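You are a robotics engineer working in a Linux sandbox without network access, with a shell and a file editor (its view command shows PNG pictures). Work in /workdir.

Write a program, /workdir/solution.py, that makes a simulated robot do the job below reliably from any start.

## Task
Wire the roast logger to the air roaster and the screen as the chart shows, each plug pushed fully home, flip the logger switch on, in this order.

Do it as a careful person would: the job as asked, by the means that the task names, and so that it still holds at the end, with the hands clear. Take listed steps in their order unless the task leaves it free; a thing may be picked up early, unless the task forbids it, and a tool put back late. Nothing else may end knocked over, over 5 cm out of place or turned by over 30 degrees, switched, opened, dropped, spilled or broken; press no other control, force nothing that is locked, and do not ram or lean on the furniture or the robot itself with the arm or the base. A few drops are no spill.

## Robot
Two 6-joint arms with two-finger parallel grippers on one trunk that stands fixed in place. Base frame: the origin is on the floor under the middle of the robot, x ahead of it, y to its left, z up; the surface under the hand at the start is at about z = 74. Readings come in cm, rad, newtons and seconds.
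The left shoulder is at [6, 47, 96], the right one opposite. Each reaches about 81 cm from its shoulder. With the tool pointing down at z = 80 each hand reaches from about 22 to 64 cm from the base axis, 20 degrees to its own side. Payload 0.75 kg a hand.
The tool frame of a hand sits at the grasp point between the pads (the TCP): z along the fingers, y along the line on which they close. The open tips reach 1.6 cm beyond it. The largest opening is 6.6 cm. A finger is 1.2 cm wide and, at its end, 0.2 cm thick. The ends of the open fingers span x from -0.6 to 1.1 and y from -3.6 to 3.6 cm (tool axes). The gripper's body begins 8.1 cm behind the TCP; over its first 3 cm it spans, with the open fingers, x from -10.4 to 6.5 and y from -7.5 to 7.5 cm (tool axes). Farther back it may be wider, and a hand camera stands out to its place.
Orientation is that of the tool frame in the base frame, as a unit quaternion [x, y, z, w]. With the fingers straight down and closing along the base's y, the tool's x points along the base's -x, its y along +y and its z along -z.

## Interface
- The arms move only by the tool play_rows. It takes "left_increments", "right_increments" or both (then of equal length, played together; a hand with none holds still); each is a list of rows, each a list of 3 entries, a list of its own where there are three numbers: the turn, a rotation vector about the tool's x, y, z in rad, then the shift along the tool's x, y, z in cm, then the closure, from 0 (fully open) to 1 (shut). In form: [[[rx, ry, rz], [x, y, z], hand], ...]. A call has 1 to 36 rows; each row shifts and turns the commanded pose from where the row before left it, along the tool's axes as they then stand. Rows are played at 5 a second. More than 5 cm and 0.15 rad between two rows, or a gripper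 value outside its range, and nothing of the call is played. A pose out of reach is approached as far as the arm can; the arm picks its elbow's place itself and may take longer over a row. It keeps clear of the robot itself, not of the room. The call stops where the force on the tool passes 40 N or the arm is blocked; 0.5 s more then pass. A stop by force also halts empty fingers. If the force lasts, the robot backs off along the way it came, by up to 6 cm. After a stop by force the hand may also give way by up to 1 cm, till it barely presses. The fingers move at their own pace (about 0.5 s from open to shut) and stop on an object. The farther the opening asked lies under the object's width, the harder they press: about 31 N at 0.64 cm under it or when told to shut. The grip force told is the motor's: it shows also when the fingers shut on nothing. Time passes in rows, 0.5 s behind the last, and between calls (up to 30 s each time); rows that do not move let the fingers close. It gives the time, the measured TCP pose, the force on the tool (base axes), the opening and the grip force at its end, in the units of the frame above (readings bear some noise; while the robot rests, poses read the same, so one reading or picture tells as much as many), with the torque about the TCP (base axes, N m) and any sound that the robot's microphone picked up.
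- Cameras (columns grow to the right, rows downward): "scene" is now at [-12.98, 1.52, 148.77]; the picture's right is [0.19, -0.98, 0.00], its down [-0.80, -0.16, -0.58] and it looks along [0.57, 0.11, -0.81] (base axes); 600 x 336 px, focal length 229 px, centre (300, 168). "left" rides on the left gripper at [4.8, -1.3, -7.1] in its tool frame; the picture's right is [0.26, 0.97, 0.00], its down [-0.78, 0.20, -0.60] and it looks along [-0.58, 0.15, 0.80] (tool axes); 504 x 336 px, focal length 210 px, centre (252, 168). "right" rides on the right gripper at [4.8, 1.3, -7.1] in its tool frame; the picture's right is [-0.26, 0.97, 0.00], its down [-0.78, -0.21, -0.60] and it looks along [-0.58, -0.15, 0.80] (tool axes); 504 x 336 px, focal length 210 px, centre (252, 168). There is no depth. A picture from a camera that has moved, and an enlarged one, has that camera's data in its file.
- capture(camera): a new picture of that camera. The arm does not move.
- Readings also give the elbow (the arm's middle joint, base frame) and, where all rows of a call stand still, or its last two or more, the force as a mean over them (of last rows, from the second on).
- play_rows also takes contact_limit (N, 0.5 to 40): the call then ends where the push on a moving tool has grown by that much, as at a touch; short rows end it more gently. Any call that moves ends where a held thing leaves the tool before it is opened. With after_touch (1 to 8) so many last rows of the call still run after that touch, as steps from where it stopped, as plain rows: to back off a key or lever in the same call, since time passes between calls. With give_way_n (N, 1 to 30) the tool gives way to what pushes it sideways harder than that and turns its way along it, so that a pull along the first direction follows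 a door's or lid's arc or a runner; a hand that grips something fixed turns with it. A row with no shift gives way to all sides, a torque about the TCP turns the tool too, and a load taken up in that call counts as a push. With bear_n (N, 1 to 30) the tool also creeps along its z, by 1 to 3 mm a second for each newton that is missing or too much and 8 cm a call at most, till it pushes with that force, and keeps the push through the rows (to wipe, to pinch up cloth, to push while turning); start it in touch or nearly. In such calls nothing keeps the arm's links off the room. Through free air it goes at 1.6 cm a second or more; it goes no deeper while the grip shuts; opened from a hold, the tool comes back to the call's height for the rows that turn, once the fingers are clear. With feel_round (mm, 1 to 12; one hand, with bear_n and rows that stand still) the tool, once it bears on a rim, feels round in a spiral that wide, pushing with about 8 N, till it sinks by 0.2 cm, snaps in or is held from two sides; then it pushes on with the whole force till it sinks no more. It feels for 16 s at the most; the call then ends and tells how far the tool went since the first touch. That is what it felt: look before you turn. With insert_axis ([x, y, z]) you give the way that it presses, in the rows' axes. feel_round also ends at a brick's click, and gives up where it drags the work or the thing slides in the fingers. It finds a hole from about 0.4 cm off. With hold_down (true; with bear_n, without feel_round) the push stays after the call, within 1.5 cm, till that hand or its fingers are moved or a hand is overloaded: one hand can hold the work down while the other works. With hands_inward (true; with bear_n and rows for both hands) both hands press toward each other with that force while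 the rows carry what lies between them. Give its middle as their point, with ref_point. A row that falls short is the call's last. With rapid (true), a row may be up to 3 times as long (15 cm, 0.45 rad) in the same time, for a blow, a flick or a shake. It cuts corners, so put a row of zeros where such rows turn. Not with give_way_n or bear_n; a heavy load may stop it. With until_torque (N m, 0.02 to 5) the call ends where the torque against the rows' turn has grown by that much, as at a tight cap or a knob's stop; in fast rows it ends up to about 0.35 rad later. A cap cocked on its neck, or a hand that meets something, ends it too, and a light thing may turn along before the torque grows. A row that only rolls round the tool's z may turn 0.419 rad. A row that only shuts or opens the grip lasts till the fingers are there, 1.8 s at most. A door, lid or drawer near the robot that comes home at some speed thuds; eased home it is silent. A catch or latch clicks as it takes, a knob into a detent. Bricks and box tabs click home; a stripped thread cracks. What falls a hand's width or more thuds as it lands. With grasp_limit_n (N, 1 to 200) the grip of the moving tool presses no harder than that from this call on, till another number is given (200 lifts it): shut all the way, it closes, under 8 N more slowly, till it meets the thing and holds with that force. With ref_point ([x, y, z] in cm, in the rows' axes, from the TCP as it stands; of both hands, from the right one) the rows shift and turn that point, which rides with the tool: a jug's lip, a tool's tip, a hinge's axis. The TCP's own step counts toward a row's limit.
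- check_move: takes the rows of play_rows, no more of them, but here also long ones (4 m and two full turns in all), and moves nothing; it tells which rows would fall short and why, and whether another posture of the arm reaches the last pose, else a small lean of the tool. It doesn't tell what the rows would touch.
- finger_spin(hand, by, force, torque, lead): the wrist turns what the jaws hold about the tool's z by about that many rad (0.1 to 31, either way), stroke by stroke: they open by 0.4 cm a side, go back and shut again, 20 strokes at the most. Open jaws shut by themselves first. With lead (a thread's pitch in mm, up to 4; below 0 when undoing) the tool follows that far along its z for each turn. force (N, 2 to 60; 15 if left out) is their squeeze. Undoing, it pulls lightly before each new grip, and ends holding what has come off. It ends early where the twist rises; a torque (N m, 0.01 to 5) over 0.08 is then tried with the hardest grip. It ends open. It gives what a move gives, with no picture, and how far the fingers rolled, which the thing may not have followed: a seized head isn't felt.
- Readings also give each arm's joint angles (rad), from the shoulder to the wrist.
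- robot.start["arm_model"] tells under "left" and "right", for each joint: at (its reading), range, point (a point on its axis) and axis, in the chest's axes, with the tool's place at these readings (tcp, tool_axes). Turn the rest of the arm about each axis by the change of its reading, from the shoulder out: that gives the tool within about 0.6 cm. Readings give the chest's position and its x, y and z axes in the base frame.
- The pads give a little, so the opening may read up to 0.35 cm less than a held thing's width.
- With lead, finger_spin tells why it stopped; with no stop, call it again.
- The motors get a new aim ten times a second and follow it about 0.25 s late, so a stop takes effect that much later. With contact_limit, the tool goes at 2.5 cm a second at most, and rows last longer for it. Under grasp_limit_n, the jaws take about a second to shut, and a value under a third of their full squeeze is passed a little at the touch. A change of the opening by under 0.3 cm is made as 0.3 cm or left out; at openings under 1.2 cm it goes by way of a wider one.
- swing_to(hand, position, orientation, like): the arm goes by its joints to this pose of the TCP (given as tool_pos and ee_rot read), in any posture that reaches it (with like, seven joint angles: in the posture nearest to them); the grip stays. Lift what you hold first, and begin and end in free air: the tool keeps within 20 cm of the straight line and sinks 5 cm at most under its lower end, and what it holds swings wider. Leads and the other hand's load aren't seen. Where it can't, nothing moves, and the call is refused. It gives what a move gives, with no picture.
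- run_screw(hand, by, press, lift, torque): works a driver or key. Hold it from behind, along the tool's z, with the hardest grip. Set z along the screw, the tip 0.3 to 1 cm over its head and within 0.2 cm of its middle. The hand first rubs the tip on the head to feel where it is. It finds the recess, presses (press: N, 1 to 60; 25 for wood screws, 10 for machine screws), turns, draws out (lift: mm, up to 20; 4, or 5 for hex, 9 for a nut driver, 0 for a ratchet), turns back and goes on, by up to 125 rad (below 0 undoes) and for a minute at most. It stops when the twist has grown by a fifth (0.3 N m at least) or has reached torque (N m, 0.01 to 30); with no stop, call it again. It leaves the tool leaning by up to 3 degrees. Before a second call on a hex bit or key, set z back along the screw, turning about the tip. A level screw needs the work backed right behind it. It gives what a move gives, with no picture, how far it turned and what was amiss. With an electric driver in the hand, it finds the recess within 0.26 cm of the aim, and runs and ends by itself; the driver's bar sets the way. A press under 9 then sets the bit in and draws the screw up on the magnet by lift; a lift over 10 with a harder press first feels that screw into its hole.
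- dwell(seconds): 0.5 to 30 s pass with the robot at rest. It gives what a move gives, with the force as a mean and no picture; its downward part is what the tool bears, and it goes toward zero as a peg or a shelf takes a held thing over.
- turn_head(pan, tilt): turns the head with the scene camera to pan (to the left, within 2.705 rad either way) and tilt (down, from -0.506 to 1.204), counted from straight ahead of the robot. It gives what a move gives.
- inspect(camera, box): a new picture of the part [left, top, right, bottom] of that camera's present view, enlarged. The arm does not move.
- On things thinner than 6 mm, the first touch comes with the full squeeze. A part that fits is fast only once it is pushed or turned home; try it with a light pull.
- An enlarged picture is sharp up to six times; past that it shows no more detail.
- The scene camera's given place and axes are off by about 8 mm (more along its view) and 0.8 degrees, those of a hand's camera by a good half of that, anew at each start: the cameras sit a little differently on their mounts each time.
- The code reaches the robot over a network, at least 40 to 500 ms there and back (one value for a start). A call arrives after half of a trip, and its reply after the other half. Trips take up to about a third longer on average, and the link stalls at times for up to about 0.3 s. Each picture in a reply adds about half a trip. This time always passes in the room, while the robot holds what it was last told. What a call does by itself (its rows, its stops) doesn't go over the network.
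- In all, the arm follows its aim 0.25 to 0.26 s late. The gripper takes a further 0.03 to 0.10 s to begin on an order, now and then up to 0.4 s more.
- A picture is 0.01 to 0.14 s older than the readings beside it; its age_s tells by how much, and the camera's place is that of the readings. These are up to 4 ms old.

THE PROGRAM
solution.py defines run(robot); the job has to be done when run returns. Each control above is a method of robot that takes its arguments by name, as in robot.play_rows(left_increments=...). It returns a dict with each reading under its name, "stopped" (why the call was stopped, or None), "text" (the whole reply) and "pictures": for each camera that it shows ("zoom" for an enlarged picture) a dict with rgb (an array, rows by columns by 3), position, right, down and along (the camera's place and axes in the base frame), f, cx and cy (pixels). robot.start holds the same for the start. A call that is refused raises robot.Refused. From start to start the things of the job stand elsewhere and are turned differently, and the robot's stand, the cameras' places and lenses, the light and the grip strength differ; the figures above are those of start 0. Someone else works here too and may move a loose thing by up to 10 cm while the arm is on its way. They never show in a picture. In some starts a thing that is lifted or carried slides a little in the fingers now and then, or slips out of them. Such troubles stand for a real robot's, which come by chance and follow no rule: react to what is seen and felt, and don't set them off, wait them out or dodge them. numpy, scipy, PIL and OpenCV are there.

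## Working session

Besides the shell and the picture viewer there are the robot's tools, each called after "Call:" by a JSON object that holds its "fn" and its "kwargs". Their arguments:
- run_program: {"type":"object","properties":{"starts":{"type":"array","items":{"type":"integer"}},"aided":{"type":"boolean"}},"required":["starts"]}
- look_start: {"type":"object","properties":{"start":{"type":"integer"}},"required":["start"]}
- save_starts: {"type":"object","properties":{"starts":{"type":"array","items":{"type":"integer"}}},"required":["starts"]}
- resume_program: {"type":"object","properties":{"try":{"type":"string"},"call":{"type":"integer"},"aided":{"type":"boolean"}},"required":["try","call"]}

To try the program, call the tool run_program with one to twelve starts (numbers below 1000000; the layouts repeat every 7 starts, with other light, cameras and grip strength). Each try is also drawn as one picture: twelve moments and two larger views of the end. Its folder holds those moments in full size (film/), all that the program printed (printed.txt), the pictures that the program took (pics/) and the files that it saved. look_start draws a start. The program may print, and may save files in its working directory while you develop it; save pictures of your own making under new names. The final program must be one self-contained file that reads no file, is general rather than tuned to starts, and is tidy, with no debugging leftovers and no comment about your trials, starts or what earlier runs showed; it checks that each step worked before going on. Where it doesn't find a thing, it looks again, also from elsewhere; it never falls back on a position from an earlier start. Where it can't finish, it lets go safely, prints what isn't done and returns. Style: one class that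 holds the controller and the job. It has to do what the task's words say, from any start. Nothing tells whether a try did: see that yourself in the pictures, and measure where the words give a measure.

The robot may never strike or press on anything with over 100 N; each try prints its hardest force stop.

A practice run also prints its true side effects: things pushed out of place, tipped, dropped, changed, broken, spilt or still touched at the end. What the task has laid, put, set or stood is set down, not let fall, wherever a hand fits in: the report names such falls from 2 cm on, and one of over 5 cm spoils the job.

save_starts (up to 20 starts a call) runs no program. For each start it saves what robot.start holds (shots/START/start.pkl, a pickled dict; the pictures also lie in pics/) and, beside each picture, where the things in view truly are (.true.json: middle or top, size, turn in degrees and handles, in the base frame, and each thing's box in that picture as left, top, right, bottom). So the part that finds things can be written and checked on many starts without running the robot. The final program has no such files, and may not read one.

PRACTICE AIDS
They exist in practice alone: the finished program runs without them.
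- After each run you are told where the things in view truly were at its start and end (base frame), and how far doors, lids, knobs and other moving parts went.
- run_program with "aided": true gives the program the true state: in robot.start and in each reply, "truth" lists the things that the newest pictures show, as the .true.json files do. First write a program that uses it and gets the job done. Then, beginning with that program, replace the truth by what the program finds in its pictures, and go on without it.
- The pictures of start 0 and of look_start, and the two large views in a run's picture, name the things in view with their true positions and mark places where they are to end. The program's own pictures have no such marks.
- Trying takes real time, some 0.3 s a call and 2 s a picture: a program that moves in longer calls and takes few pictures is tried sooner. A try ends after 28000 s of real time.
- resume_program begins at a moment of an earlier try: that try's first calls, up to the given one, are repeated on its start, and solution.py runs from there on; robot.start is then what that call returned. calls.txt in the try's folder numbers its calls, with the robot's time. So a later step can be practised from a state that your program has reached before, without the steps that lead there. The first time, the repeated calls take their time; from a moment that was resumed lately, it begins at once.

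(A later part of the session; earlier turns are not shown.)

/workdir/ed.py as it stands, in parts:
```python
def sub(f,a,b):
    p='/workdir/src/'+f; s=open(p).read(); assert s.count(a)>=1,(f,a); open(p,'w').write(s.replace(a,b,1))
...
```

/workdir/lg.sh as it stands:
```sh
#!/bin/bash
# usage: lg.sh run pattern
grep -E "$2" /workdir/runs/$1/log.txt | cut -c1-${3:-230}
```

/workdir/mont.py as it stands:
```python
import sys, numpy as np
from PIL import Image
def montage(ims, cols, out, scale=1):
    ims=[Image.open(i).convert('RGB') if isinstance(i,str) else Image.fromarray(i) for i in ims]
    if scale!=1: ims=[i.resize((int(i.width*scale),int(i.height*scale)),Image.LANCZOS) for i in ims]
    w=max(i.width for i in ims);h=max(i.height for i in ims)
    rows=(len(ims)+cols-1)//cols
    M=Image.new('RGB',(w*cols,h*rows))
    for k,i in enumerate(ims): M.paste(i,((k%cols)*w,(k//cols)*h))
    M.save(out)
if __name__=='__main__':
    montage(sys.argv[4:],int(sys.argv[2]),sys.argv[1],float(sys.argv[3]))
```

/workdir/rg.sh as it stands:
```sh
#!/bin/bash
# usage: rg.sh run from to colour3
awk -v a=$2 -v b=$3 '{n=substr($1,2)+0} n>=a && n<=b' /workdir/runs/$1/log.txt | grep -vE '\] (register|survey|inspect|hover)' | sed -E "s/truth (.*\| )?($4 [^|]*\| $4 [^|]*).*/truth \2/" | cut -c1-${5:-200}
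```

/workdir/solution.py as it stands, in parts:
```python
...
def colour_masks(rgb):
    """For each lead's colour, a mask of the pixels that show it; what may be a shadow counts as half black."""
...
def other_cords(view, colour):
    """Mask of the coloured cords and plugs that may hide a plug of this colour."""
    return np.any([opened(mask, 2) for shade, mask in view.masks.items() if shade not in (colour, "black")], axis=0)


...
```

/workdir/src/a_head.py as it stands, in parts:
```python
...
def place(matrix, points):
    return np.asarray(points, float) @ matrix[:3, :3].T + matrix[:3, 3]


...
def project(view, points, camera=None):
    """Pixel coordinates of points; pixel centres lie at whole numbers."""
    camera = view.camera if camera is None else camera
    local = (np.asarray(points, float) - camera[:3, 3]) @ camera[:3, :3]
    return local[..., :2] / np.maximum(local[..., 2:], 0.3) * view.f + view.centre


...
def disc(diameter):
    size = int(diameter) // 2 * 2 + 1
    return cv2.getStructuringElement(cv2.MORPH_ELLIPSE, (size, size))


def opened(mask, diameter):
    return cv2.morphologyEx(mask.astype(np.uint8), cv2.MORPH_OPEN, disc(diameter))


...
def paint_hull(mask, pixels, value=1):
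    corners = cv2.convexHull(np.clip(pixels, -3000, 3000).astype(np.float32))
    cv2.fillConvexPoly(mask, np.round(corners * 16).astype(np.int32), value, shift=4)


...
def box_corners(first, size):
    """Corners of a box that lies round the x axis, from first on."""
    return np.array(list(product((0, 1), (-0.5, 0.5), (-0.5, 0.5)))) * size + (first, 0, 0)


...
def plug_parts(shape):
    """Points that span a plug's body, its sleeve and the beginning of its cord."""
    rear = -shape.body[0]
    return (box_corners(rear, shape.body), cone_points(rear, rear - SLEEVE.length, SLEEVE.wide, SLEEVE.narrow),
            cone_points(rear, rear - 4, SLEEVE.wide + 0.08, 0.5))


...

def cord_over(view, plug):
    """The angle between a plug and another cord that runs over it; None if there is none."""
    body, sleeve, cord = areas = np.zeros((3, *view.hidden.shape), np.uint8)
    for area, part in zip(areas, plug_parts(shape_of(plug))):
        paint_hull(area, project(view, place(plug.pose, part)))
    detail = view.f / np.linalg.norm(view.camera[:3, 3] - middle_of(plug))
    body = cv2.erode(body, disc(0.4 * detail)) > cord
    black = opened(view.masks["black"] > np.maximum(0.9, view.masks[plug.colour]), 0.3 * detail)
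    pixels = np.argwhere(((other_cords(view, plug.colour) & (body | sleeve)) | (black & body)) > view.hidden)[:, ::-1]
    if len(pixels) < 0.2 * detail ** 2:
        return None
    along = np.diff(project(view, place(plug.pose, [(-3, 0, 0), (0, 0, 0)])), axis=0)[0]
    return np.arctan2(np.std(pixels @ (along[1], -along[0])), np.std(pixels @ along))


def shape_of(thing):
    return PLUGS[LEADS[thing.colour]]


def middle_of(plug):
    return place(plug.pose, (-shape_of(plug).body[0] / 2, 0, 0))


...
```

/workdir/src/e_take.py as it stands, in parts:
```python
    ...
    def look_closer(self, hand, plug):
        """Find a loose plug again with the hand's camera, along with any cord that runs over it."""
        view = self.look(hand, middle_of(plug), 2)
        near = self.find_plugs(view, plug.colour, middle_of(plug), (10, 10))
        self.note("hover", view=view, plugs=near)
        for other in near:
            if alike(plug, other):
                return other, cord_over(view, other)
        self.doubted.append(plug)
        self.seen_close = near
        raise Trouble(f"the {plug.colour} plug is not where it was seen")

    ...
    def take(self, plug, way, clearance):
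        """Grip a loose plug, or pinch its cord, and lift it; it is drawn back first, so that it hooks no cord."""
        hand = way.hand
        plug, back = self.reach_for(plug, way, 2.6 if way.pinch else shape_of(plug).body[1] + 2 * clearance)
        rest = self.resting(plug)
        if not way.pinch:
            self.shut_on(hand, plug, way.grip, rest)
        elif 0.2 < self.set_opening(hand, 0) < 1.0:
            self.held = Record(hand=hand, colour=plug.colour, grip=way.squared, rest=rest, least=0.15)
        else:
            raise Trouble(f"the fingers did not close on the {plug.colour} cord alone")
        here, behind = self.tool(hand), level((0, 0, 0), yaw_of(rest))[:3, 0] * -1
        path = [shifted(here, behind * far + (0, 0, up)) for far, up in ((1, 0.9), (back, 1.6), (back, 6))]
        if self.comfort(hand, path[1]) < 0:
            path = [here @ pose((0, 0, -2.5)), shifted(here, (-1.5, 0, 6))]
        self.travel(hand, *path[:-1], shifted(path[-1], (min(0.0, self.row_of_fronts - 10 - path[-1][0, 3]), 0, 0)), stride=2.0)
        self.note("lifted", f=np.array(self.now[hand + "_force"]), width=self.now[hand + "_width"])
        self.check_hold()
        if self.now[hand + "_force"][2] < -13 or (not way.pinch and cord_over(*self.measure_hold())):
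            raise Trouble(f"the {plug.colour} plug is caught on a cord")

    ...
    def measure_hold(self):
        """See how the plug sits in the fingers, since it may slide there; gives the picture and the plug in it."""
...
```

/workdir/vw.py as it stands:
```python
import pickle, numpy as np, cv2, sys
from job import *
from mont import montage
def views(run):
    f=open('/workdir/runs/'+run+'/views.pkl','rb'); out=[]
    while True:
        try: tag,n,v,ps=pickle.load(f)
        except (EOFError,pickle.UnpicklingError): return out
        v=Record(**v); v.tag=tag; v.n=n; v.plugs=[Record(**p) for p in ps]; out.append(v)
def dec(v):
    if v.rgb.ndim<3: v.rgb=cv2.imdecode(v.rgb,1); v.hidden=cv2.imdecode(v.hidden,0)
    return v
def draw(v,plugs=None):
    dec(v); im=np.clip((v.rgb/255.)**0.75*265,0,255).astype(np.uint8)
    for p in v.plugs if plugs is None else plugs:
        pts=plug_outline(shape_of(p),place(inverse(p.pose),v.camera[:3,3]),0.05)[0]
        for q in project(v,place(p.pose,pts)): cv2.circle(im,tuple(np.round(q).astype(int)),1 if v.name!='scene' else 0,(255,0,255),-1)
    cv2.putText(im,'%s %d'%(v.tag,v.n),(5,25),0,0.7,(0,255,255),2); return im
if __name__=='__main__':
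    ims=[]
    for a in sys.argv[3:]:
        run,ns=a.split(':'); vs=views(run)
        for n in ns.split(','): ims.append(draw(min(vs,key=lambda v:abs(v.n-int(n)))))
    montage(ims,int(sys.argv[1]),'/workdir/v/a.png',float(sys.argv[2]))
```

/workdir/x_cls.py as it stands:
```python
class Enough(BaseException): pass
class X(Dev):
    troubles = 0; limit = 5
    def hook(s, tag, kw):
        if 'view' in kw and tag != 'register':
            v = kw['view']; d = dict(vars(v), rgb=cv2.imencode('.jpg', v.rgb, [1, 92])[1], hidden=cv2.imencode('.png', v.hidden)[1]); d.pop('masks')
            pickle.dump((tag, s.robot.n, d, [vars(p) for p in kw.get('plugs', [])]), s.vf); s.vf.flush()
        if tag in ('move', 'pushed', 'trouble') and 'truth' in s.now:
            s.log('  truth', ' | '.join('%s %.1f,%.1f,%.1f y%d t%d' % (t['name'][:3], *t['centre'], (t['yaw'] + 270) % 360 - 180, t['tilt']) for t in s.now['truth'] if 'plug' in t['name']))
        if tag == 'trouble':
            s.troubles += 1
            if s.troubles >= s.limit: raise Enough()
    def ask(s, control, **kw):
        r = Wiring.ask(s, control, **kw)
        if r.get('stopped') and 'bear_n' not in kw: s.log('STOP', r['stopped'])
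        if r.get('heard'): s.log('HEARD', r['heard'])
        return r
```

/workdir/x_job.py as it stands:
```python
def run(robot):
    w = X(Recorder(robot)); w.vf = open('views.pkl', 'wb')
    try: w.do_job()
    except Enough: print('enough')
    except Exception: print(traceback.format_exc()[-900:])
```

Call:
{"fn": "resume_program", "kwargs": {"try": "022_start18", "call": 251, "aided": true}}

```text
start 18: the program ran to its end; ended at 704 s after 158 calls; force stops 1, the hardest at 40 N; side effects: none; picture: runs/028_start18/film.png
truly, at the start (base frame, cm): green lead middle [33.3, 39.9, 74.3]; green plug middle [48.7, 42.8, 74.6], turned -98.0 degrees; green plug middle [47.4, 32.9, 74.6], turned -98.0 degrees; yellow lead middle [31.3, -1.8, 74.3]; yellow plug middle [43.8, 7.8, 74.6], turned -71.0 degrees; yellow plug middle [47.0, -1.7, 74.6], turned -71.0 degrees; red lead middle [32.6, 22.0, 74.3]; red plug middle [47.8, 26.0, 74.6], turned -94.0 degrees; red plug middle [47.1, 16.0, 74.6], turned -94.0 degrees; black lead middle [36.2, -11.7, 74.5]; black plug middle [47.3, -7.1, 74.7], turned -91.0 degrees; black plug middle [47.4, -17.1, 74.7], turned -93.0 degrees; blue lead middle [34.3, -16.8, 74.3]; blue plug middle [46.7, -13.6, 74.7], turned -97.0 degrees; blue plug middle [45.6, -23.6, 74.7], turned -96.0 degrees; logger switch middle [58.0, -12.3, 82.6], turned to 8.0 degrees (shut 8.0, open -8.0)
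truly, at the end (base frame, cm): green lead middle [41.8, 16.1, 76.3]; green plug middle [52.5, 34.0, 78.2], turned -90.0 degrees; green plug middle [52.5, -3.5, 78.2], turned -89.0 degrees; yellow lead middle [41.5, 10.2, 75.9]; yellow plug middle [52.5, 29.0, 78.2], turned -91.0 degrees; yellow plug middle [52.5, -8.5, 78.2], turned -90.0 degrees; red lead middle [38.7, 13.2, 75.5]; red plug middle [52.6, 24.0, 78.2], turned -90.0 degrees; red plug middle [52.5, 1.5, 78.2], turned -90.0 degrees; black lead middle [45.8, 4.4, 77.3]; black plug middle [52.6, 19.0, 78.2], turned -89.0 degrees; black plug middle [50.1, -14.0, 75.6], turned -167.0 degrees; blue lead middle [34.4, -16.5, 74.3]; blue plug middle [47.0, -12.8, 74.7], turned -99.0 degrees; blue plug middle [45.6, -23.6, 74.7], turned -96.0 degrees; logger switch middle [58.0, -12.3, 82.6], turned to 8.0 degrees (shut 8.0, open -8.0)
truly, parts that move: logger switch turns from 8 (shut) to -8 (open) degrees: 8 at the start, 8 to 8 on the way, 8 at the end
the yellow plug is caught on a cord
the yellow plug is caught on a cord
no hand can take the black plug where it lies
no hand can take the black plug where it lies
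no hand can take the black plug where it lies
enough
```

```bash
cd /workdir && ./lg.sh 028_start18 'move|pass|near|miss|shut|lifted|hold|entered|trouble|STOP|HEARD|short|truth' 260 | head -120
```

```text
[254 447s] move colour=yellow p=[45.08   8.617 74.588] yaw=0.336 to=29.418 hand=left ease=0.213 lean=0.419 roll=0.0
[254 447s]   truth gre 52.5,34.0,78.2 y-1 t90 | gre 52.5,-3.5,78.2 y1 t90 | yel 43.8,7.8,74.6 y19 t90 | yel 47.0,-1.7,74.6 y19 t90 | red 52.6,24.0,78.2 y0 t90 | red 52.5,1.5,78.2 y0 t90 | bla 52.6,19.0,78.2 y1 t90 | bla 42.9,-14.1,75.0 y-86 t87 | blu 46.7,-13.
[260 461s] near crossing=None back=3.5 share=1.0 p=[44.89   8.559 74.64 ] r=[ 0.331  0.006 -0.003]
[262 465s] miss d=[-0.03   0.063  0.095]
[263 466s] shut width=2.38
[264 468s] lifted f=[ 2.3 -1.9 -4.8] width=2.38
[265 468s] hold share=0.842 merit=1.396 along=0.045 across=0.033 r=[-0.006 -0.     0.003] slid=False
[265 468s] trouble what=the yellow plug is caught on a cord
[265 468s]   truth gre 52.5,34.0,78.2 y-1 t90 | gre 52.5,-3.5,78.2 y1 t90 | yel 40.6,7.5,79.2 y20 t91 | yel 47.0,-1.7,74.6 y19 t90 | red 52.6,24.0,78.2 y0 t90 | red 52.5,1.5,78.2 y0 t90 | bla 52.6,19.0,78.2 y1 t90 | bla 42.4,-12.6,75.1 y-83 t77 | blu 46.7,-13.
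[279 485s] move colour=yellow p=[45.002  8.806 74.57 ] yaw=0.353 to=29.418 hand=left ease=0.213 lean=0.419 roll=0.0
[279 485s]   truth gre 52.5,34.0,78.2 y-1 t90 | gre 52.5,-3.5,78.2 y1 t90 | yel 43.7,7.9,74.6 y20 t90 | yel 47.0,-1.7,74.6 y19 t90 | red 52.6,24.0,78.2 y0 t90 | red 52.5,1.5,78.2 y0 t90 | bla 52.6,19.0,78.2 y1 t90 | bla 42.4,-12.7,75.1 y-86 t78 | blu 46.7,-13.
[285 499s] near crossing=None back=3.5 share=1.0 p=[44.804  8.76  74.622] r=[ 0.351  0.006 -0.002]
[287 502s] miss d=[-0.021 -0.048 -0.153]
[288 504s] shut width=2.38
[289 506s] lifted f=[ 1.5 -2.8 -4.1] width=2.38
[290 506s] hold share=0.838 merit=1.393 along=0.029 across=0.088 r=[ 0.     0.002 -0.   ] slid=True
[290 506s] trouble what=the yellow plug is caught on a cord
[290 506s]   truth gre 52.5,34.0,78.2 y-1 t90 | gre 52.5,-3.5,78.2 y1 t90 | yel 40.5,7.3,79.3 y20 t90 | yel 47.0,-1.7,74.6 y19 t90 | red 52.6,24.0,78.2 y0 t90 | red 52.5,1.5,78.2 y0 t90 | bla 52.6,19.0,78.2 y1 t90 | bla 42.2,-12.3,75.1 y-85 t76 | blu 46.7,-13.
[304 523s] move colour=yellow p=[48.37  -0.844 74.588] yaw=0.327 to=-8.081 hand=right ease=0.24 lean=0.419 roll=0.0
[304 523s]   truth gre 52.5,34.0,78.2 y-1 t90 | gre 52.5,-3.5,78.2 y0 t90 | yel 43.8,7.9,74.6 y20 t90 | yel 47.0,-1.7,74.6 y19 t90 | red 52.6,24.0,78.2 y0 t90 | red 52.5,1.5,78.2 y0 t90 | bla 52.6,19.0,78.2 y1 t90 | bla 42.2,-12.4,75.1 y-86 t79 | blu 46.7,-13.
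[311 539s] near crossing=1.0253066379585654 back=6.5 share=0.937 p=[48.08  -0.924 74.574] r=[ 0.33   0.011 -0.017]
[314 545s] miss d=[ 0.249  0.271 -0.035]
[315 546s] shut width=2.38
[316 549s] lifted f=[ 5.5  7.7 -4.1] width=2.38
[317 549s] hold share=0.865 merit=1.484 along=0.227 across=0.069 r=[-0.006 -0.022 -0.003] slid=False
[319 552s] hold share=0.763 merit=1.31 along=-0.103 across=0.017 r=[-0.003  0.021 -0.001] slid=False
[321 555s] hold share=0.789 merit=1.395 along=-0.096 across=0.017 r=[-0.003  0.024 -0.002] slid=False
[323 557s] hold share=0.921 merit=1.522 along=-0.097 across=0.016 r=[-0.001  0.017 -0.001] slid=False
[325 559s] hold share=0.947 merit=1.554 along=-0.097 across=0.018 r=[ 0.     0.018 -0.   ] slid=False
[326 562s] entered p=[-1.368  0.14  -0.061]
[327 565s]   truth gre 52.5,34.0,78.2 y0 t90 | gre 52.5,-3.5,78.2 y1 t90 | yel 43.8,7.9,74.6 y19 t90 | yel 51.6,-8.5,78.2 y0 t89 | red 52.6,24.0,78.2 y0 t90 | red 52.5,1.5,78.2 y0 t90 | bla 52.6,19.0,78.2 y1 t90 | bla 49.1,-14.4,75.6 y-84 t58 | blu 47.0,-12.8,
[328 565s] hold share=1.0 merit=1.54 along=-0.102 across=0.016 r=[ 0.001  0.015 -0.   ] slid=False
[329 570s]   truth gre 52.5,34.0,78.2 y0 t90 | gre 52.5,-3.5,78.2 y1 t90 | yel 43.8,7.9,74.6 y19 t90 | yel 52.0,-8.5,78.2 y0 t90 | red 52.6,24.0,78.2 y0 t90 | red 52.5,1.5,78.2 y0 t90 | bla 52.6,19.0,78.2 y1 t90 | bla 49.2,-14.4,75.6 y-86 t58 | blu 47.0,-12.8,
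[330 570s] HEARD snap
[330 577s]   truth gre 52.5,34.0,78.2 y0 t90 | gre 52.5,-3.5,78.2 y1 t90 | yel 43.8,7.9,74.6 y18 t90 | yel 52.4,-8.5,78.2 y0 t90 | red 52.6,24.0,78.2 y0 t90 | red 52.5,1.5,78.2 y0 t90 | bla 52.6,19.0,78.2 y1 t90 | bla 49.4,-14.3,75.6 y-86 t58 | blu 47.0,-12.8,
[331 583s]   truth gre 52.5,34.0,78.2 y0 t90 | gre 52.5,-3.5,78.2 y1 t90 | yel 43.8,7.9,74.6 y18 t90 | yel 52.5,-8.5,78.2 y0 t90 | red 52.6,24.0,78.2 y0 t90 | red 52.5,1.5,78.2 y0 t90 | bla 52.6,19.0,78.2 y1 t90 | bla 49.7,-14.2,75.6 y-83 t58 | blu 47.0,-12.8,
[332 586s]   truth gre 52.5,34.0,78.2 y0 t90 | gre 52.5,-3.5,78.2 y1 t90 | yel 43.8,7.9,74.6 y18 t90 | yel 52.5,-8.5,78.2 y0 t90 | red 52.6,24.0,78.2 y0 t90 | red 52.5,1.5,78.2 y0 t90 | bla 52.6,19.0,78.2 y1 t90 | bla 49.8,-14.2,75.6 y-82 t58 | blu 47.0,-12.8,
[338 594s] move colour=yellow p=[45.211  8.733 74.511] yaw=0.319 to=29.418 hand=left ease=0.213 lean=0.419 roll=0.0
[338 594s]   truth gre 52.5,34.0,78.2 y0 t90 | gre 52.5,-3.5,78.2 y1 t90 | yel 43.8,7.9,74.6 y18 t90 | yel 52.5,-8.5,78.2 y0 t90 | red 52.6,24.0,78.2 y0 t90 | red 52.5,1.5,78.2 y0 t90 | bla 52.6,19.0,78.2 y1 t90 | bla 49.8,-14.2,75.6 y-82 t58 | blu 47.0,-12.8,
[339 594s] pass hand=left pinch=True spot=[44.781 18.418 74.586] yaw=0.0 lean=0.419
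[345 608s] near crossing=1.107202828177569 back=3.5 share=0.9 p=[44.935  8.635 74.677] r=[ 0.322  0.011 -0.005]
[347 612s] miss d=[-0.132 -0.164 -0.177]
[349 616s] lifted f=[ 2.8 -5.6 -4.9] width=0.29
[358 628s] move colour=yellow p=[45.111 19.798 74.592] yaw=0.288 to=29.418 hand=left ease=0.213 lean=0.419 roll=0.0
[358 628s]   truth gre 52.5,34.0,78.2 y0 t90 | gre 52.5,-3.5,78.2 y1 t90 | yel 43.8,19.0,74.6 y16 t90 | yel 52.5,-8.5,78.2 y0 t90 | red 52.6,24.0,78.2 y0 t90 | red 52.5,1.5,78.2 y0 t90 | bla 52.6,19.0,78.2 y1 t90 | bla 50.0,-14.1,75.6 y-78 t58 | blu 47.0,-12.8
[364 640s] near crossing=None back=3.5 share=1.0 p=[45.004 19.749 74.604] r=[ 0.283  0.003 -0.001]
[366 644s] miss d=[0.072 0.031 0.006]
[367 645s] shut width=2.38
[368 648s] lifted f=[ 2.4 -0.8 -4.5] width=2.38
[369 648s] hold share=0.977 merit=1.373 along=0.079 across=0.025 r=[-0.004 -0.009 -0.002] slid=False
[371 650s] hold share=0.955 merit=1.56 along=-0.044 across=0.031 r=[-0.004  0.021  0.003] slid=False
[373 653s] hold share=0.977 merit=1.521 along=-0.052 across=0.033 r=[-0.004  0.023  0.002] slid=False
[375 656s] hold share=1.0 merit=1.55 along=-0.047 across=0.033 r=[-0.003  0.022  0.003] slid=False
[377 658s] hold share=1.0 merit=1.564 along=-0.055 across=0.035 r=[-0.003  0.023  0.001] slid=False
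[378 660s] entered p=[-1.284  0.018 -0.157]
[379 664s]   truth gre 52.5,34.0,78.2 y0 t90 | gre 52.5,-3.5,78.2 y1 t90 | yel 51.7,29.0,78.2 y0 t89 | yel 52.5,-8.5,78.2 y0 t90 | red 52.6,24.0,78.2 y0 t90 | red 52.5,1.5,78.2 y0 t90 | bla 52.6,19.0,78.2 y1 t90 | bla 50.1,-14.0,75.6 y-77 t58 | blu 47.0,-12.8,
[380 664s] hold share=1.0 merit=1.26 along=-0.061 across=0.012 r=[-0.009  0.011  0.004] slid=False
[381 669s]   truth gre 52.5,34.0,78.2 y0 t90 | gre 52.5,-3.5,78.2 y1 t90 | yel 52.0,29.0,78.2 y-1 t89 | yel 52.5,-8.5,78.2 y0 t90 | red 52.6,24.0,78.2 y0 t90 | red 52.5,1.5,78.2 y0 t90 | bla 52.6,19.0,78.2 y1 t90 | bla 50.1,-14.0,75.6 y-77 t58 | blu 47.0,-12.8
[382 673s]   truth gre 52.5,34.0,78.2 y0 t90 | gre 52.5,-3.5,78.2 y1 t90 | yel 52.2,29.0,78.2 y-1 t89 | yel 52.5,-8.5,78.2 y0 t90 | red 52.6,24.0,78.2 y0 t90 | red 52.5,1.5,78.2 y0 t90 | bla 52.6,19.0,78.2 y1 t90 | bla 50.1,-14.0,75.6 y-77 t58 | blu 47.0,-12.8
[383 673s] HEARD snap
[383 679s]   truth gre 52.5,34.0,78.2 y0 t90 | gre 52.5,-3.5,78.2 y1 t90 | yel 52.5,29.0,78.2 y-1 t89 | yel 52.5,-8.5,78.2 y0 t90 | red 52.6,24.0,78.2 y0 t90 | red 52.5,1.5,78.2 y0 t90 | bla 52.6,19.0,78.2 y1 t90 | bla 50.1,-14.0,75.6 y-77 t58 | blu 47.0,-12.8
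[384 684s]   truth gre 52.5,34.0,78.2 y0 t90 | gre 52.5,-3.5,78.2 y1 t90 | yel 52.5,29.0,78.2 y-1 t90 | yel 52.5,-8.5,78.2 y0 t90 | red 52.6,24.0,78.2 y0 t90 | red 52.5,1.5,78.2 y0 t90 | bla 52.6,19.0,78.2 y1 t90 | bla 50.1,-14.0,75.6 y-77 t58 | blu 47.0,-12.8
[385 686s]   truth gre 52.5,34.0,78.2 y0 t90 | gre 52.5,-3.5,78.2 y1 t90 | yel 52.5,29.0,78.2 y-1 t90 | yel 52.5,-8.5,78.2 y0 t90 | red 52.6,24.0,78.2 y0 t90 | red 52.5,1.5,78.2 y0 t90 | bla 52.6,19.0,78.2 y1 t90 | bla 50.1,-14.0,75.6 y-77 t58 | blu 47.0,-12.8
[391 693s] move colour=black p=[ 49.74  -14.752  75.332] yaw=-2.267 to=6.919 hand=left ease=-0.028 lean=0.419 roll=-0.7
[391 693s]   truth gre 52.5,34.0,78.2 y0 t90 | gre 52.5,-3.5,78.2 y1 t90 | yel 52.5,29.0,78.2 y-1 t90 | yel 52.5,-8.5,78.2 y0 t90 | red 52.6,24.0,78.2 y0 t90 | red 52.5,1.5,78.2 y0 t90 | bla 52.6,19.0,78.2 y1 t90 | bla 50.1,-14.0,75.6 y-77 t58 | blu 47.0,-12.8
[393 693s] trouble what=no hand can take the black plug where it lies
[393 693s]   truth gre 52.5,34.0,78.2 y0 t90 | gre 52.5,-3.5,78.2 y1 t90 | yel 52.5,29.0,78.2 y-1 t90 | yel 52.5,-8.5,78.2 y0 t90 | red 52.6,24.0,78.2 y0 t90 | red 52.5,1.5,78.2 y0 t90 | bla 52.6,19.0,78.2 y1 t90 | bla 50.1,-14.0,75.6 y-77 t58 | blu 47.0,-12.8
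[399 693s] move colour=black p=[ 50.119 -15.207  74.707] yaw=-1.983 to=6.919 hand=left ease=-0.028 lean=0.419 roll=-0.7
[399 693s]   truth gre 52.5,34.0,78.2 y0 t90 | gre 52.5,-3.5,78.2 y1 t90 | yel 52.5,29.0,78.2 y-1 t90 | yel 52.5,-8.5,78.2 y0 t90 | red 52.6,24.0,78.2 y0 t90 | red 52.5,1.5,78.2 y0 t90 | bla 52.6,19.0,78.2 y1 t90 | bla 50.1,-14.0,75.6 y-77 t58 | blu 47.0,-12.8
[401 693s] trouble what=no hand can take the black plug where it lies
[401 693s]   truth gre 52.5,34.0,78.2 y0 t90 | gre 52.5,-3.5,78.2 y1 t90 | yel 52.5,29.0,78.2 y-1 t90 | yel 52.5,-8.5,78.2 y0 t90 | red 52.6,24.0,78.2 y0 t90 | red 52.5,1.5,78.2 y0 t90 | bla 52.6,19.0,78.2 y1 t90 | bla 50.1,-14.0,75.6 y-77 t58 | blu 47.0,-12.8
[407 693s] move colour=black p=[ 49.759 -14.745  75.32 ] yaw=-2.263 to=6.919 hand=left ease=-0.028 lean=0.419 roll=-0.7
[407 693s]   truth gre 52.5,34.0,78.2 y0 t90 | gre 52.5,-3.5,78.2 y1 t90 | yel 52.5,29.0,78.2 y-1 t90 | yel 52.5,-8.5,78.2 y0 t90 | red 52.6,24.0,78.2 y0 t90 | red 52.5,1.5,78.2 y0 t90 | bla 52.6,19.0,78.2 y1 t90 | bla 50.1,-14.0,75.6 y-77 t58 | blu 47.0,-12.8
[409 693s] trouble what=no hand can take the black plug where it lies
[409 693s]   truth gre 52.5,34.0,78.2 y0 t90 | gre 52.5,-3.5,78.2 y1 t90 | yel 52.5,29.0,78.2 y-1 t90 | yel 52.5,-8.5,78.2 y0 t90 | red 52.6,24.0,78.2 y0 t90 | red 52.5,1.5,78.2 y0 t90 | bla 52.6,19.0,78.2 y1 t90 | bla 50.1,-14.0,75.6 y-77 t58 | blu 47.0,-12.8
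```

View /workdir/runs/028_start18/film.png

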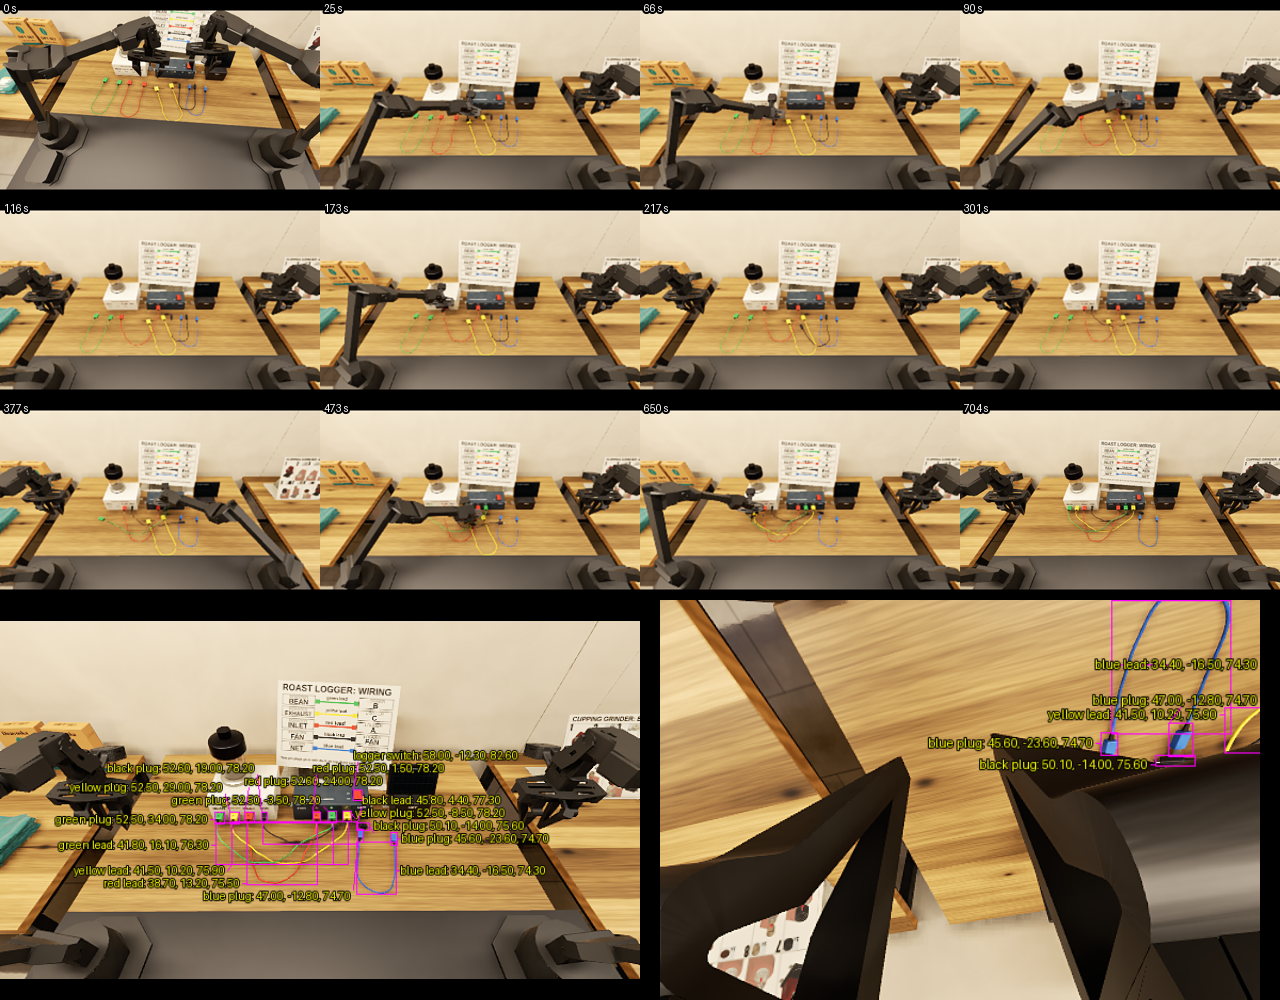

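```bash
cd /workdir && python3 vw.py 3 0.85 028_start18:260,265,290,311,317,345,391,389,388
```

```text
(no output)
```

View /workdir/v/a.png

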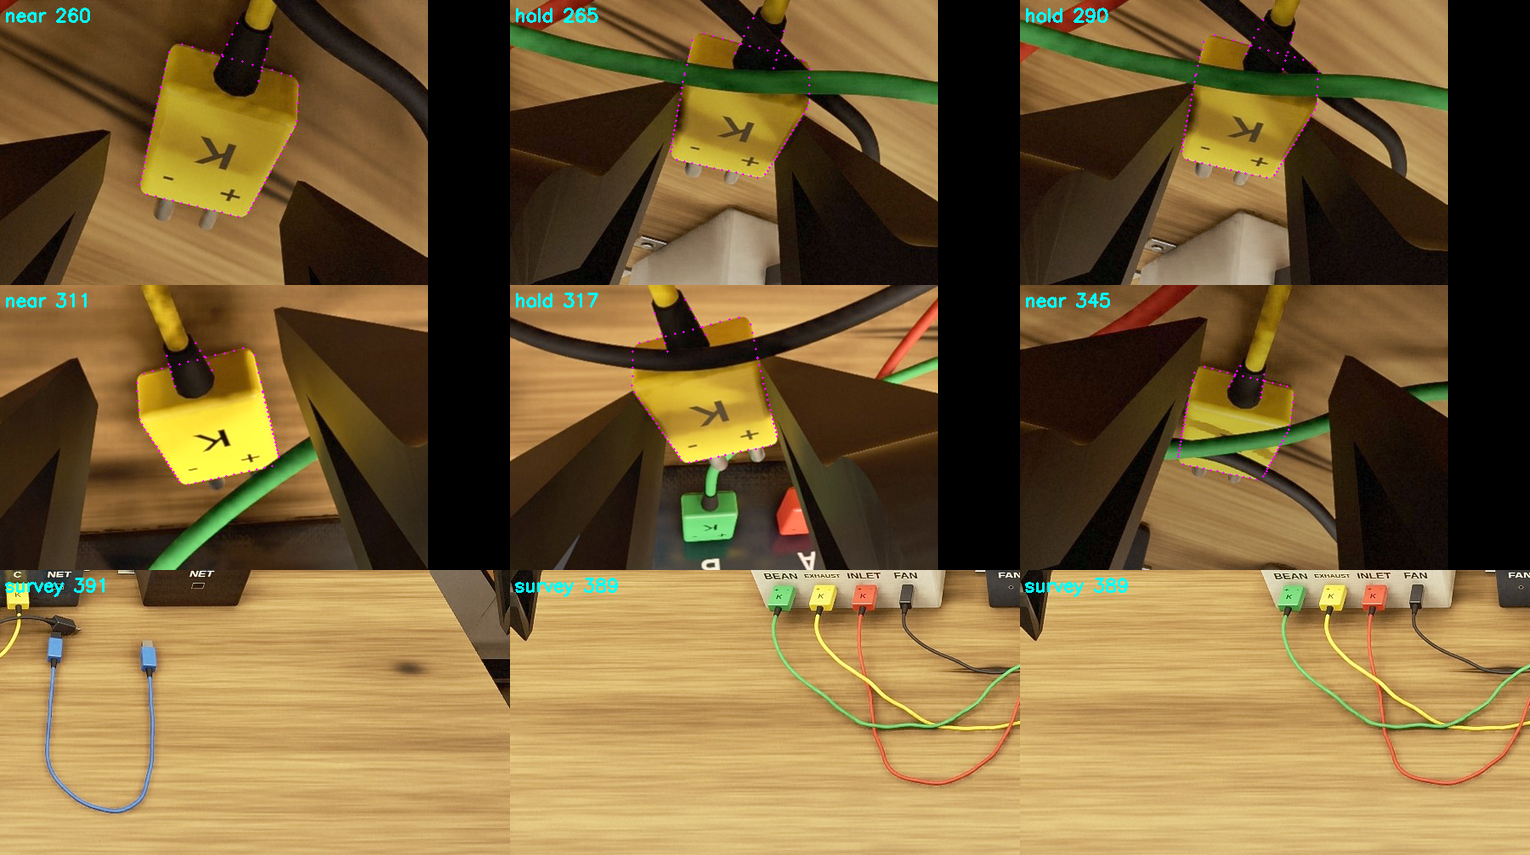

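```bash
cd /workdir && ls -la --time-style=full-iso runs/022_start1*/film.png runs/022_start15/solution.py runs/028_start18/film.png runs/028_start18/solution.py; cat > /tmp/t.py <<'E'
from vw import *
vs=views('028_start18')
ims=[]
for v in vs:
    if v.tag=='hold' and v.n in (265,317,319,321,323,369):
        dec(v); v.masks=colour_masks(v.rgb); p=v.plugs[0]
        print(v.n, cord_over(v,p))
        im=np.dstack([v.masks['black']*255, v.masks[p.colour]*255, other_cords(v,p.colour)*255]).astype(np.uint8)
        ims+= [draw(v), im]
montage(ims,4,'v/a.png',0.7)
E
PYTHONPATH=. python3 /tmp/t.py
```

```text
-rw-r--r-- 1 agent agent 1443542 1970-01-01 00:00:00.000000000 +0000 runs/022_start15/film.png
-rw-r--r-- 1 agent agent   94053 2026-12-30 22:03:19.195922970 +0000 runs/022_start15/solution.py
-rw-r--r-- 1 agent agent 1453936 1970-01-01 00:00:00.000000000 +0000 runs/022_start17/film.png
-rw-r--r-- 1 agent agent 1488622 1970-01-01 00:00:00.000000000 +0000 runs/022_start18/film.png
-rw-r--r-- 1 agent agent 1096422 1970-01-01 00:00:00.000000000 +0000 runs/022_start19/film.png
-rw-r--r-- 1 agent agent 1476356 1970-01-01 00:00:00.000000000 +0000 runs/028_start18/film.png
-rw-r--r-- 1 agent agent 2181956 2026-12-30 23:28:27.782024995 +0000 runs/028_start18/solution.pyTraceback (most recent call last):
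  File "/tmp/t.py", line 1, in <module>
    from vw import *
  File "/workdir/vw.py", line 1, in <module>
    import pickle, numpy as np, cv2, sys
ModuleNotFoundError: No module named 'cv2'
```

View /workdir/v/a.png

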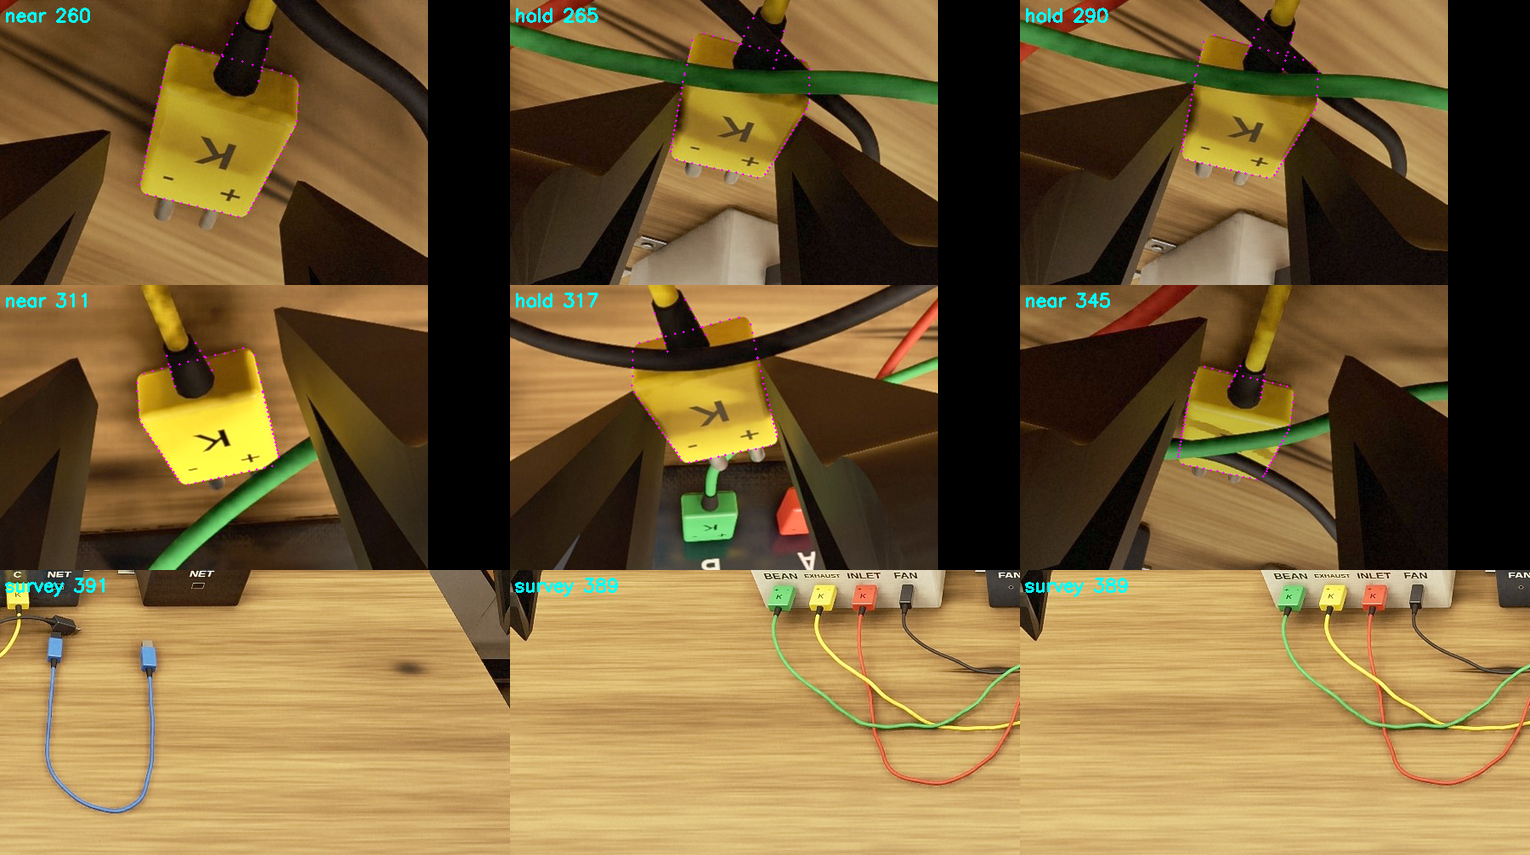

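```bash
cd /workdir && echo $PYTHONPATH; cp /tmp/t.py t30.py; python3 t30.py
```

```text
265 1.2377519718348073
317 None
319 None
321 None
323 None
369 None
```

View /workdir/v/a.png

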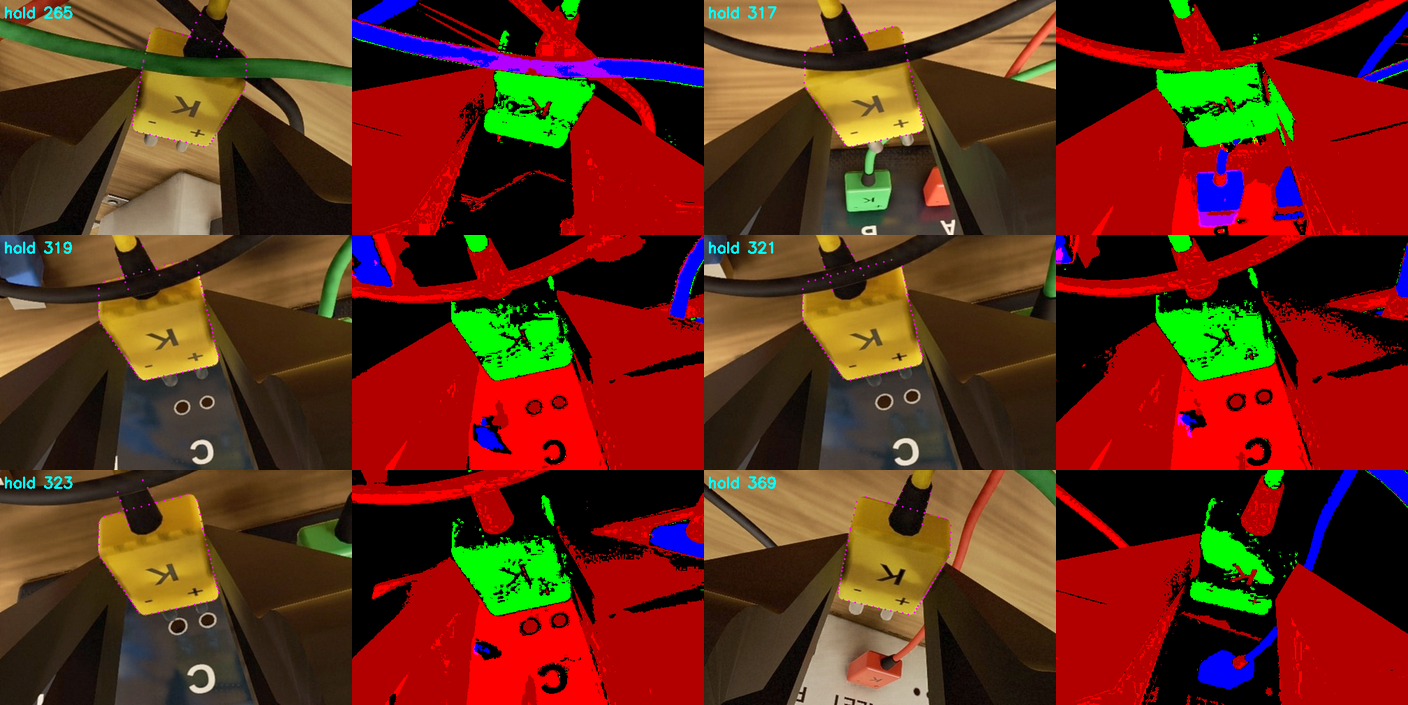

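```bash
cd /workdir && cat > /tmp/e.py <<'E'
from ed import *
import re
p='/workdir/src/a_head.py'; s=open(p).read()
a=s.index('def cord_over('); b=s.index('def shape_of(')
s=s[:a]+'''def cord_over(view, plug, first):
    """The angle between a plug and another cord that runs over its top, from x = first on; None if there is none."""
    _, width, height = shape_of(plug).body
    top, own = areas = np.zeros((2, *view.hidden.shape), np.uint8)
    parts = box_corners(first, (0.6 - first, width - 0.3, 0)) + (0, 0, height / 2), plug_parts(shape_of(plug))[2]
    for area, part in zip(areas, parts):
        paint_hull(area, project(view, place(plug.pose, part)))
    detail = view.f / np.linalg.norm(view.camera[:3, 3] - middle_of(plug))
    body = np.zeros_like(top)
    paint_hull(body, project(view, place(plug.pose, plug_parts(shape_of(plug))[0])))
    black = opened(view.masks["black"] > np.maximum(0.6, view.masks[plug.colour]), 0.3 * detail)
    black &= cv2.erode(body, disc(0.4 * detail)) > own
    pixels = np.argwhere(((other_cords(view, plug.colour) | black) & top) > view.hidden)[:, ::-1]
    if len(pixels) < 0.2 * detail ** 2:
        return None
    along = np.diff(project(view, place(plug.pose, [(-3, 0, 0), (0, 0, 0)])), axis=0)[0]
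    return np.arctan2(np.std(pixels @ (along[1], -along[0])), np.std(pixels @ along))


'''+s[b:]
open(p,'w').write(s)
sub('e_take.py','cord_over(view, other)','cord_over(view, other, -4.0)')
sub('e_take.py','cord_over(*self.measure_hold())','cord_over(*self.measure_hold(), -1.5)')
E
python3 /tmp/e.py && ./build.sh x_cls.py x_job.py && cat > t30.py <<'E'
from vw import *
for run in sys.argv[1:]:
  vs=views(run); last=None; out=[]
  for v in vs:
    if v.tag in('hover','hold') and v.plugs and (v.tag=='hover' or last!='hold'):
        dec(v); v.masks=colour_masks(v.rgb); p=v.plugs[0]
        r=cord_over(v,p,-4 if v.tag=='hover' else -1.5)
        out.append('%s%d%s:%s'%(v.tag[:3],v.n,p.colour[:3],'-' if r is None else '%.2f'%r))
    last=v.tag
  print(run,' '.join(out))
E
python3 t30.py 028_start18 022_start18 022_start17 022_start15
```

```text
028_start18 hov256yel:- hol265yel:- hov281yel:- hol290yel:- hov306yel:1.01 hol317yel:- hov341yel:1.06 hov360yel:- hol369yel:-
022_start18 hov52red:- hol61red:- hov82red:- hol91red:- hov114bla:- hov133bla:- hol142bla:- hov161bla:0.80 hov180gre:- hov199gre:- hol208gre:- hov228gre:- hol237gre:- hov256yel:0.99 hol265yel:- hov277bla:0.31 hov288yel:1.36 hov307yel:- hol316yel:-
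022_start17 hov52gre:- hol61gre:- hov80red:- hol89red:- hov109bla:- hol118bla:- hov134red:- hol143red:- hov182bla:- hov201bla:- hol210bla:- hov229yel:- hol238yel:- hov261gre:- hov281gre:- hov300gre:- hol309gre:- hov332yel:- hol341yel:- hov364bla:- hol373bla:- hov400bla:- hol409bla:-
022_start15 hov53gre:- hol62gre:- hov83yel:- hol92yel:- hov111red:- hol120red:- hov142gre:- hov162gre:- hov181gre:- hol190gre:- hov223red:- hol232red:- hov254yel:- hol263yel:- hov286bla:- hov305bla:- hol314bla:- hov336bla:- hol345bla:- hov388gre:- hov407gre:- hol416gre:- hov442blu:- hol451blu:- hov471blu:- hol480blu:-
```

```bash
cd /workdir && ./rg.sh 022_start18 250 290 yel 220 | head -40; python3 vw.py 3 0.8 022_start18:256,260,265,267,269,271
```

```text
[254 447s] move colour=yellow p=[48.372 -0.844 74.588] yaw=0.328 to=-8.081 hand=right ease=0.24 lean=0.419 roll=0.0
[254 447s]   truth yel 43.8,7.8,74.6 y19 t90 | yel 47.0,-1.7,74.6 y19 t90 
[260 460s] near share=0.967 p=[48.043 -0.882 74.564] r=[ 0.331  0.023 -0.016]
[262 464s] miss d=[-0.467  0.085 -0.391]
[263 465s] shut width=2.41
[264 468s] lifted f=[ 11.1   6.1 -11.1] width=2.41
[265 468s] hold share=0.864 merit=1.354 along=0.335 across=0.218 r=[0.043 0.002 0.008] slid=True
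[266 468s] STOP stopped in row 3 (right hand): the force on the tool passed its limit at 40 N (the readings are from after the stop); the commanded pose is now the measured one
[266 468s] HEARD thud
[266 469s] trouble what=the yellow plug slipped out of the fingers
[266 469s]   truth yel 43.8,7.8,74.6 y19 t90 | yel 46.0,-2.3,74.6 y30 t90 
[275 477s] move colour=black p=[ 43.039 -12.927  74.659] yaw=-1.413 to=6.919 hand=right ease=0.097 lean=0.419 roll=0.7
[275 477s]   truth yel 43.8,7.8,74.6 y19 t90 | yel 46.0,-2.3,74.6 y30 t90 
[277 484s] trouble what=the black plug is not where it was seen
[277 484s]   truth yel 43.8,7.8,74.6 y19 t90 | yel 46.0,-2.3,74.6 y30 t90 
[286 494s] move colour=yellow p=[47.284 -1.207 74.591] yaw=0.522 to=-8.081 hand=right ease=0.299 lean=0.419 roll=0.0
[286 494s]   truth yel 43.8,7.8,74.6 y19 t90 | yel 46.0,-2.3,74.6 y30 t90 
```

View /workdir/v/a.png

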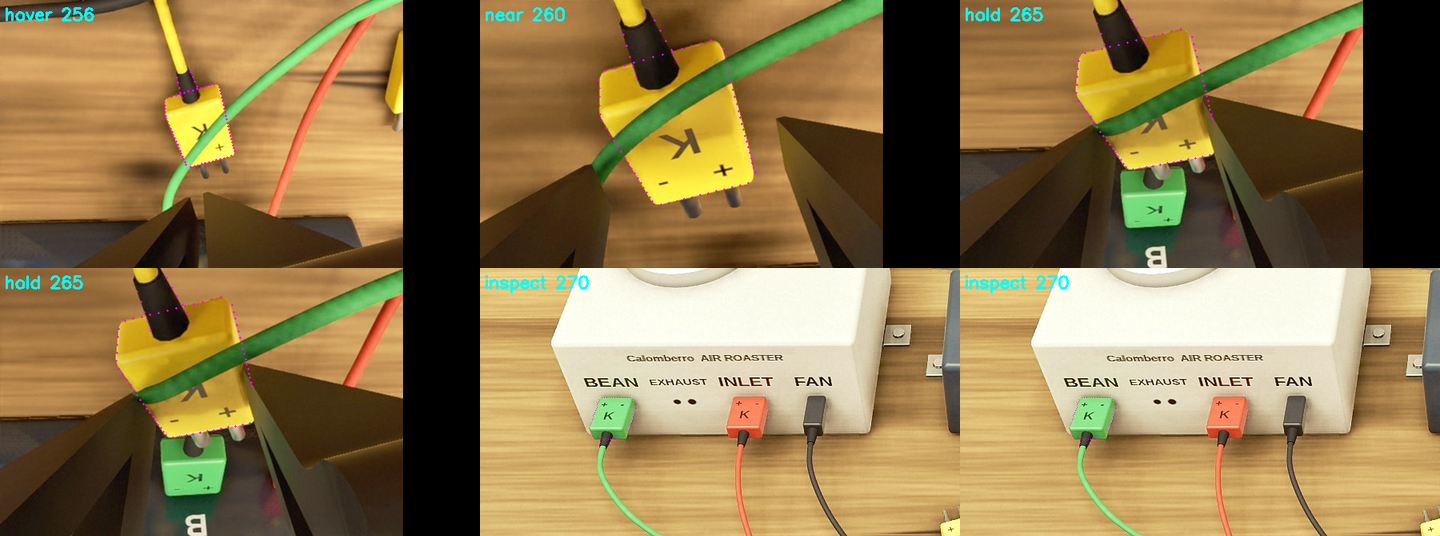

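```bash
cd /workdir && sed -i 's/measure_hold(), -1.5)/measure_hold(), -2.4)/' src/e_take.py && sed -i 's/else -1.5/else -2.4/' t30.py && ./build.sh x_cls.py x_job.py && python3 t30.py 028_start18 022_start18 022_start17 022_start15 | tr ' ' '\n' | grep -v ':-' | tr '\n' ' '; cp -r src src_029
```

```text
028_start18 hov306yel:1.01 hov341yel:1.06 022_start18 hov161bla:0.80 hov256yel:0.99 hol265yel:0.66 hov277bla:0.31 hov288yel:1.36 022_start17 022_start15 
```

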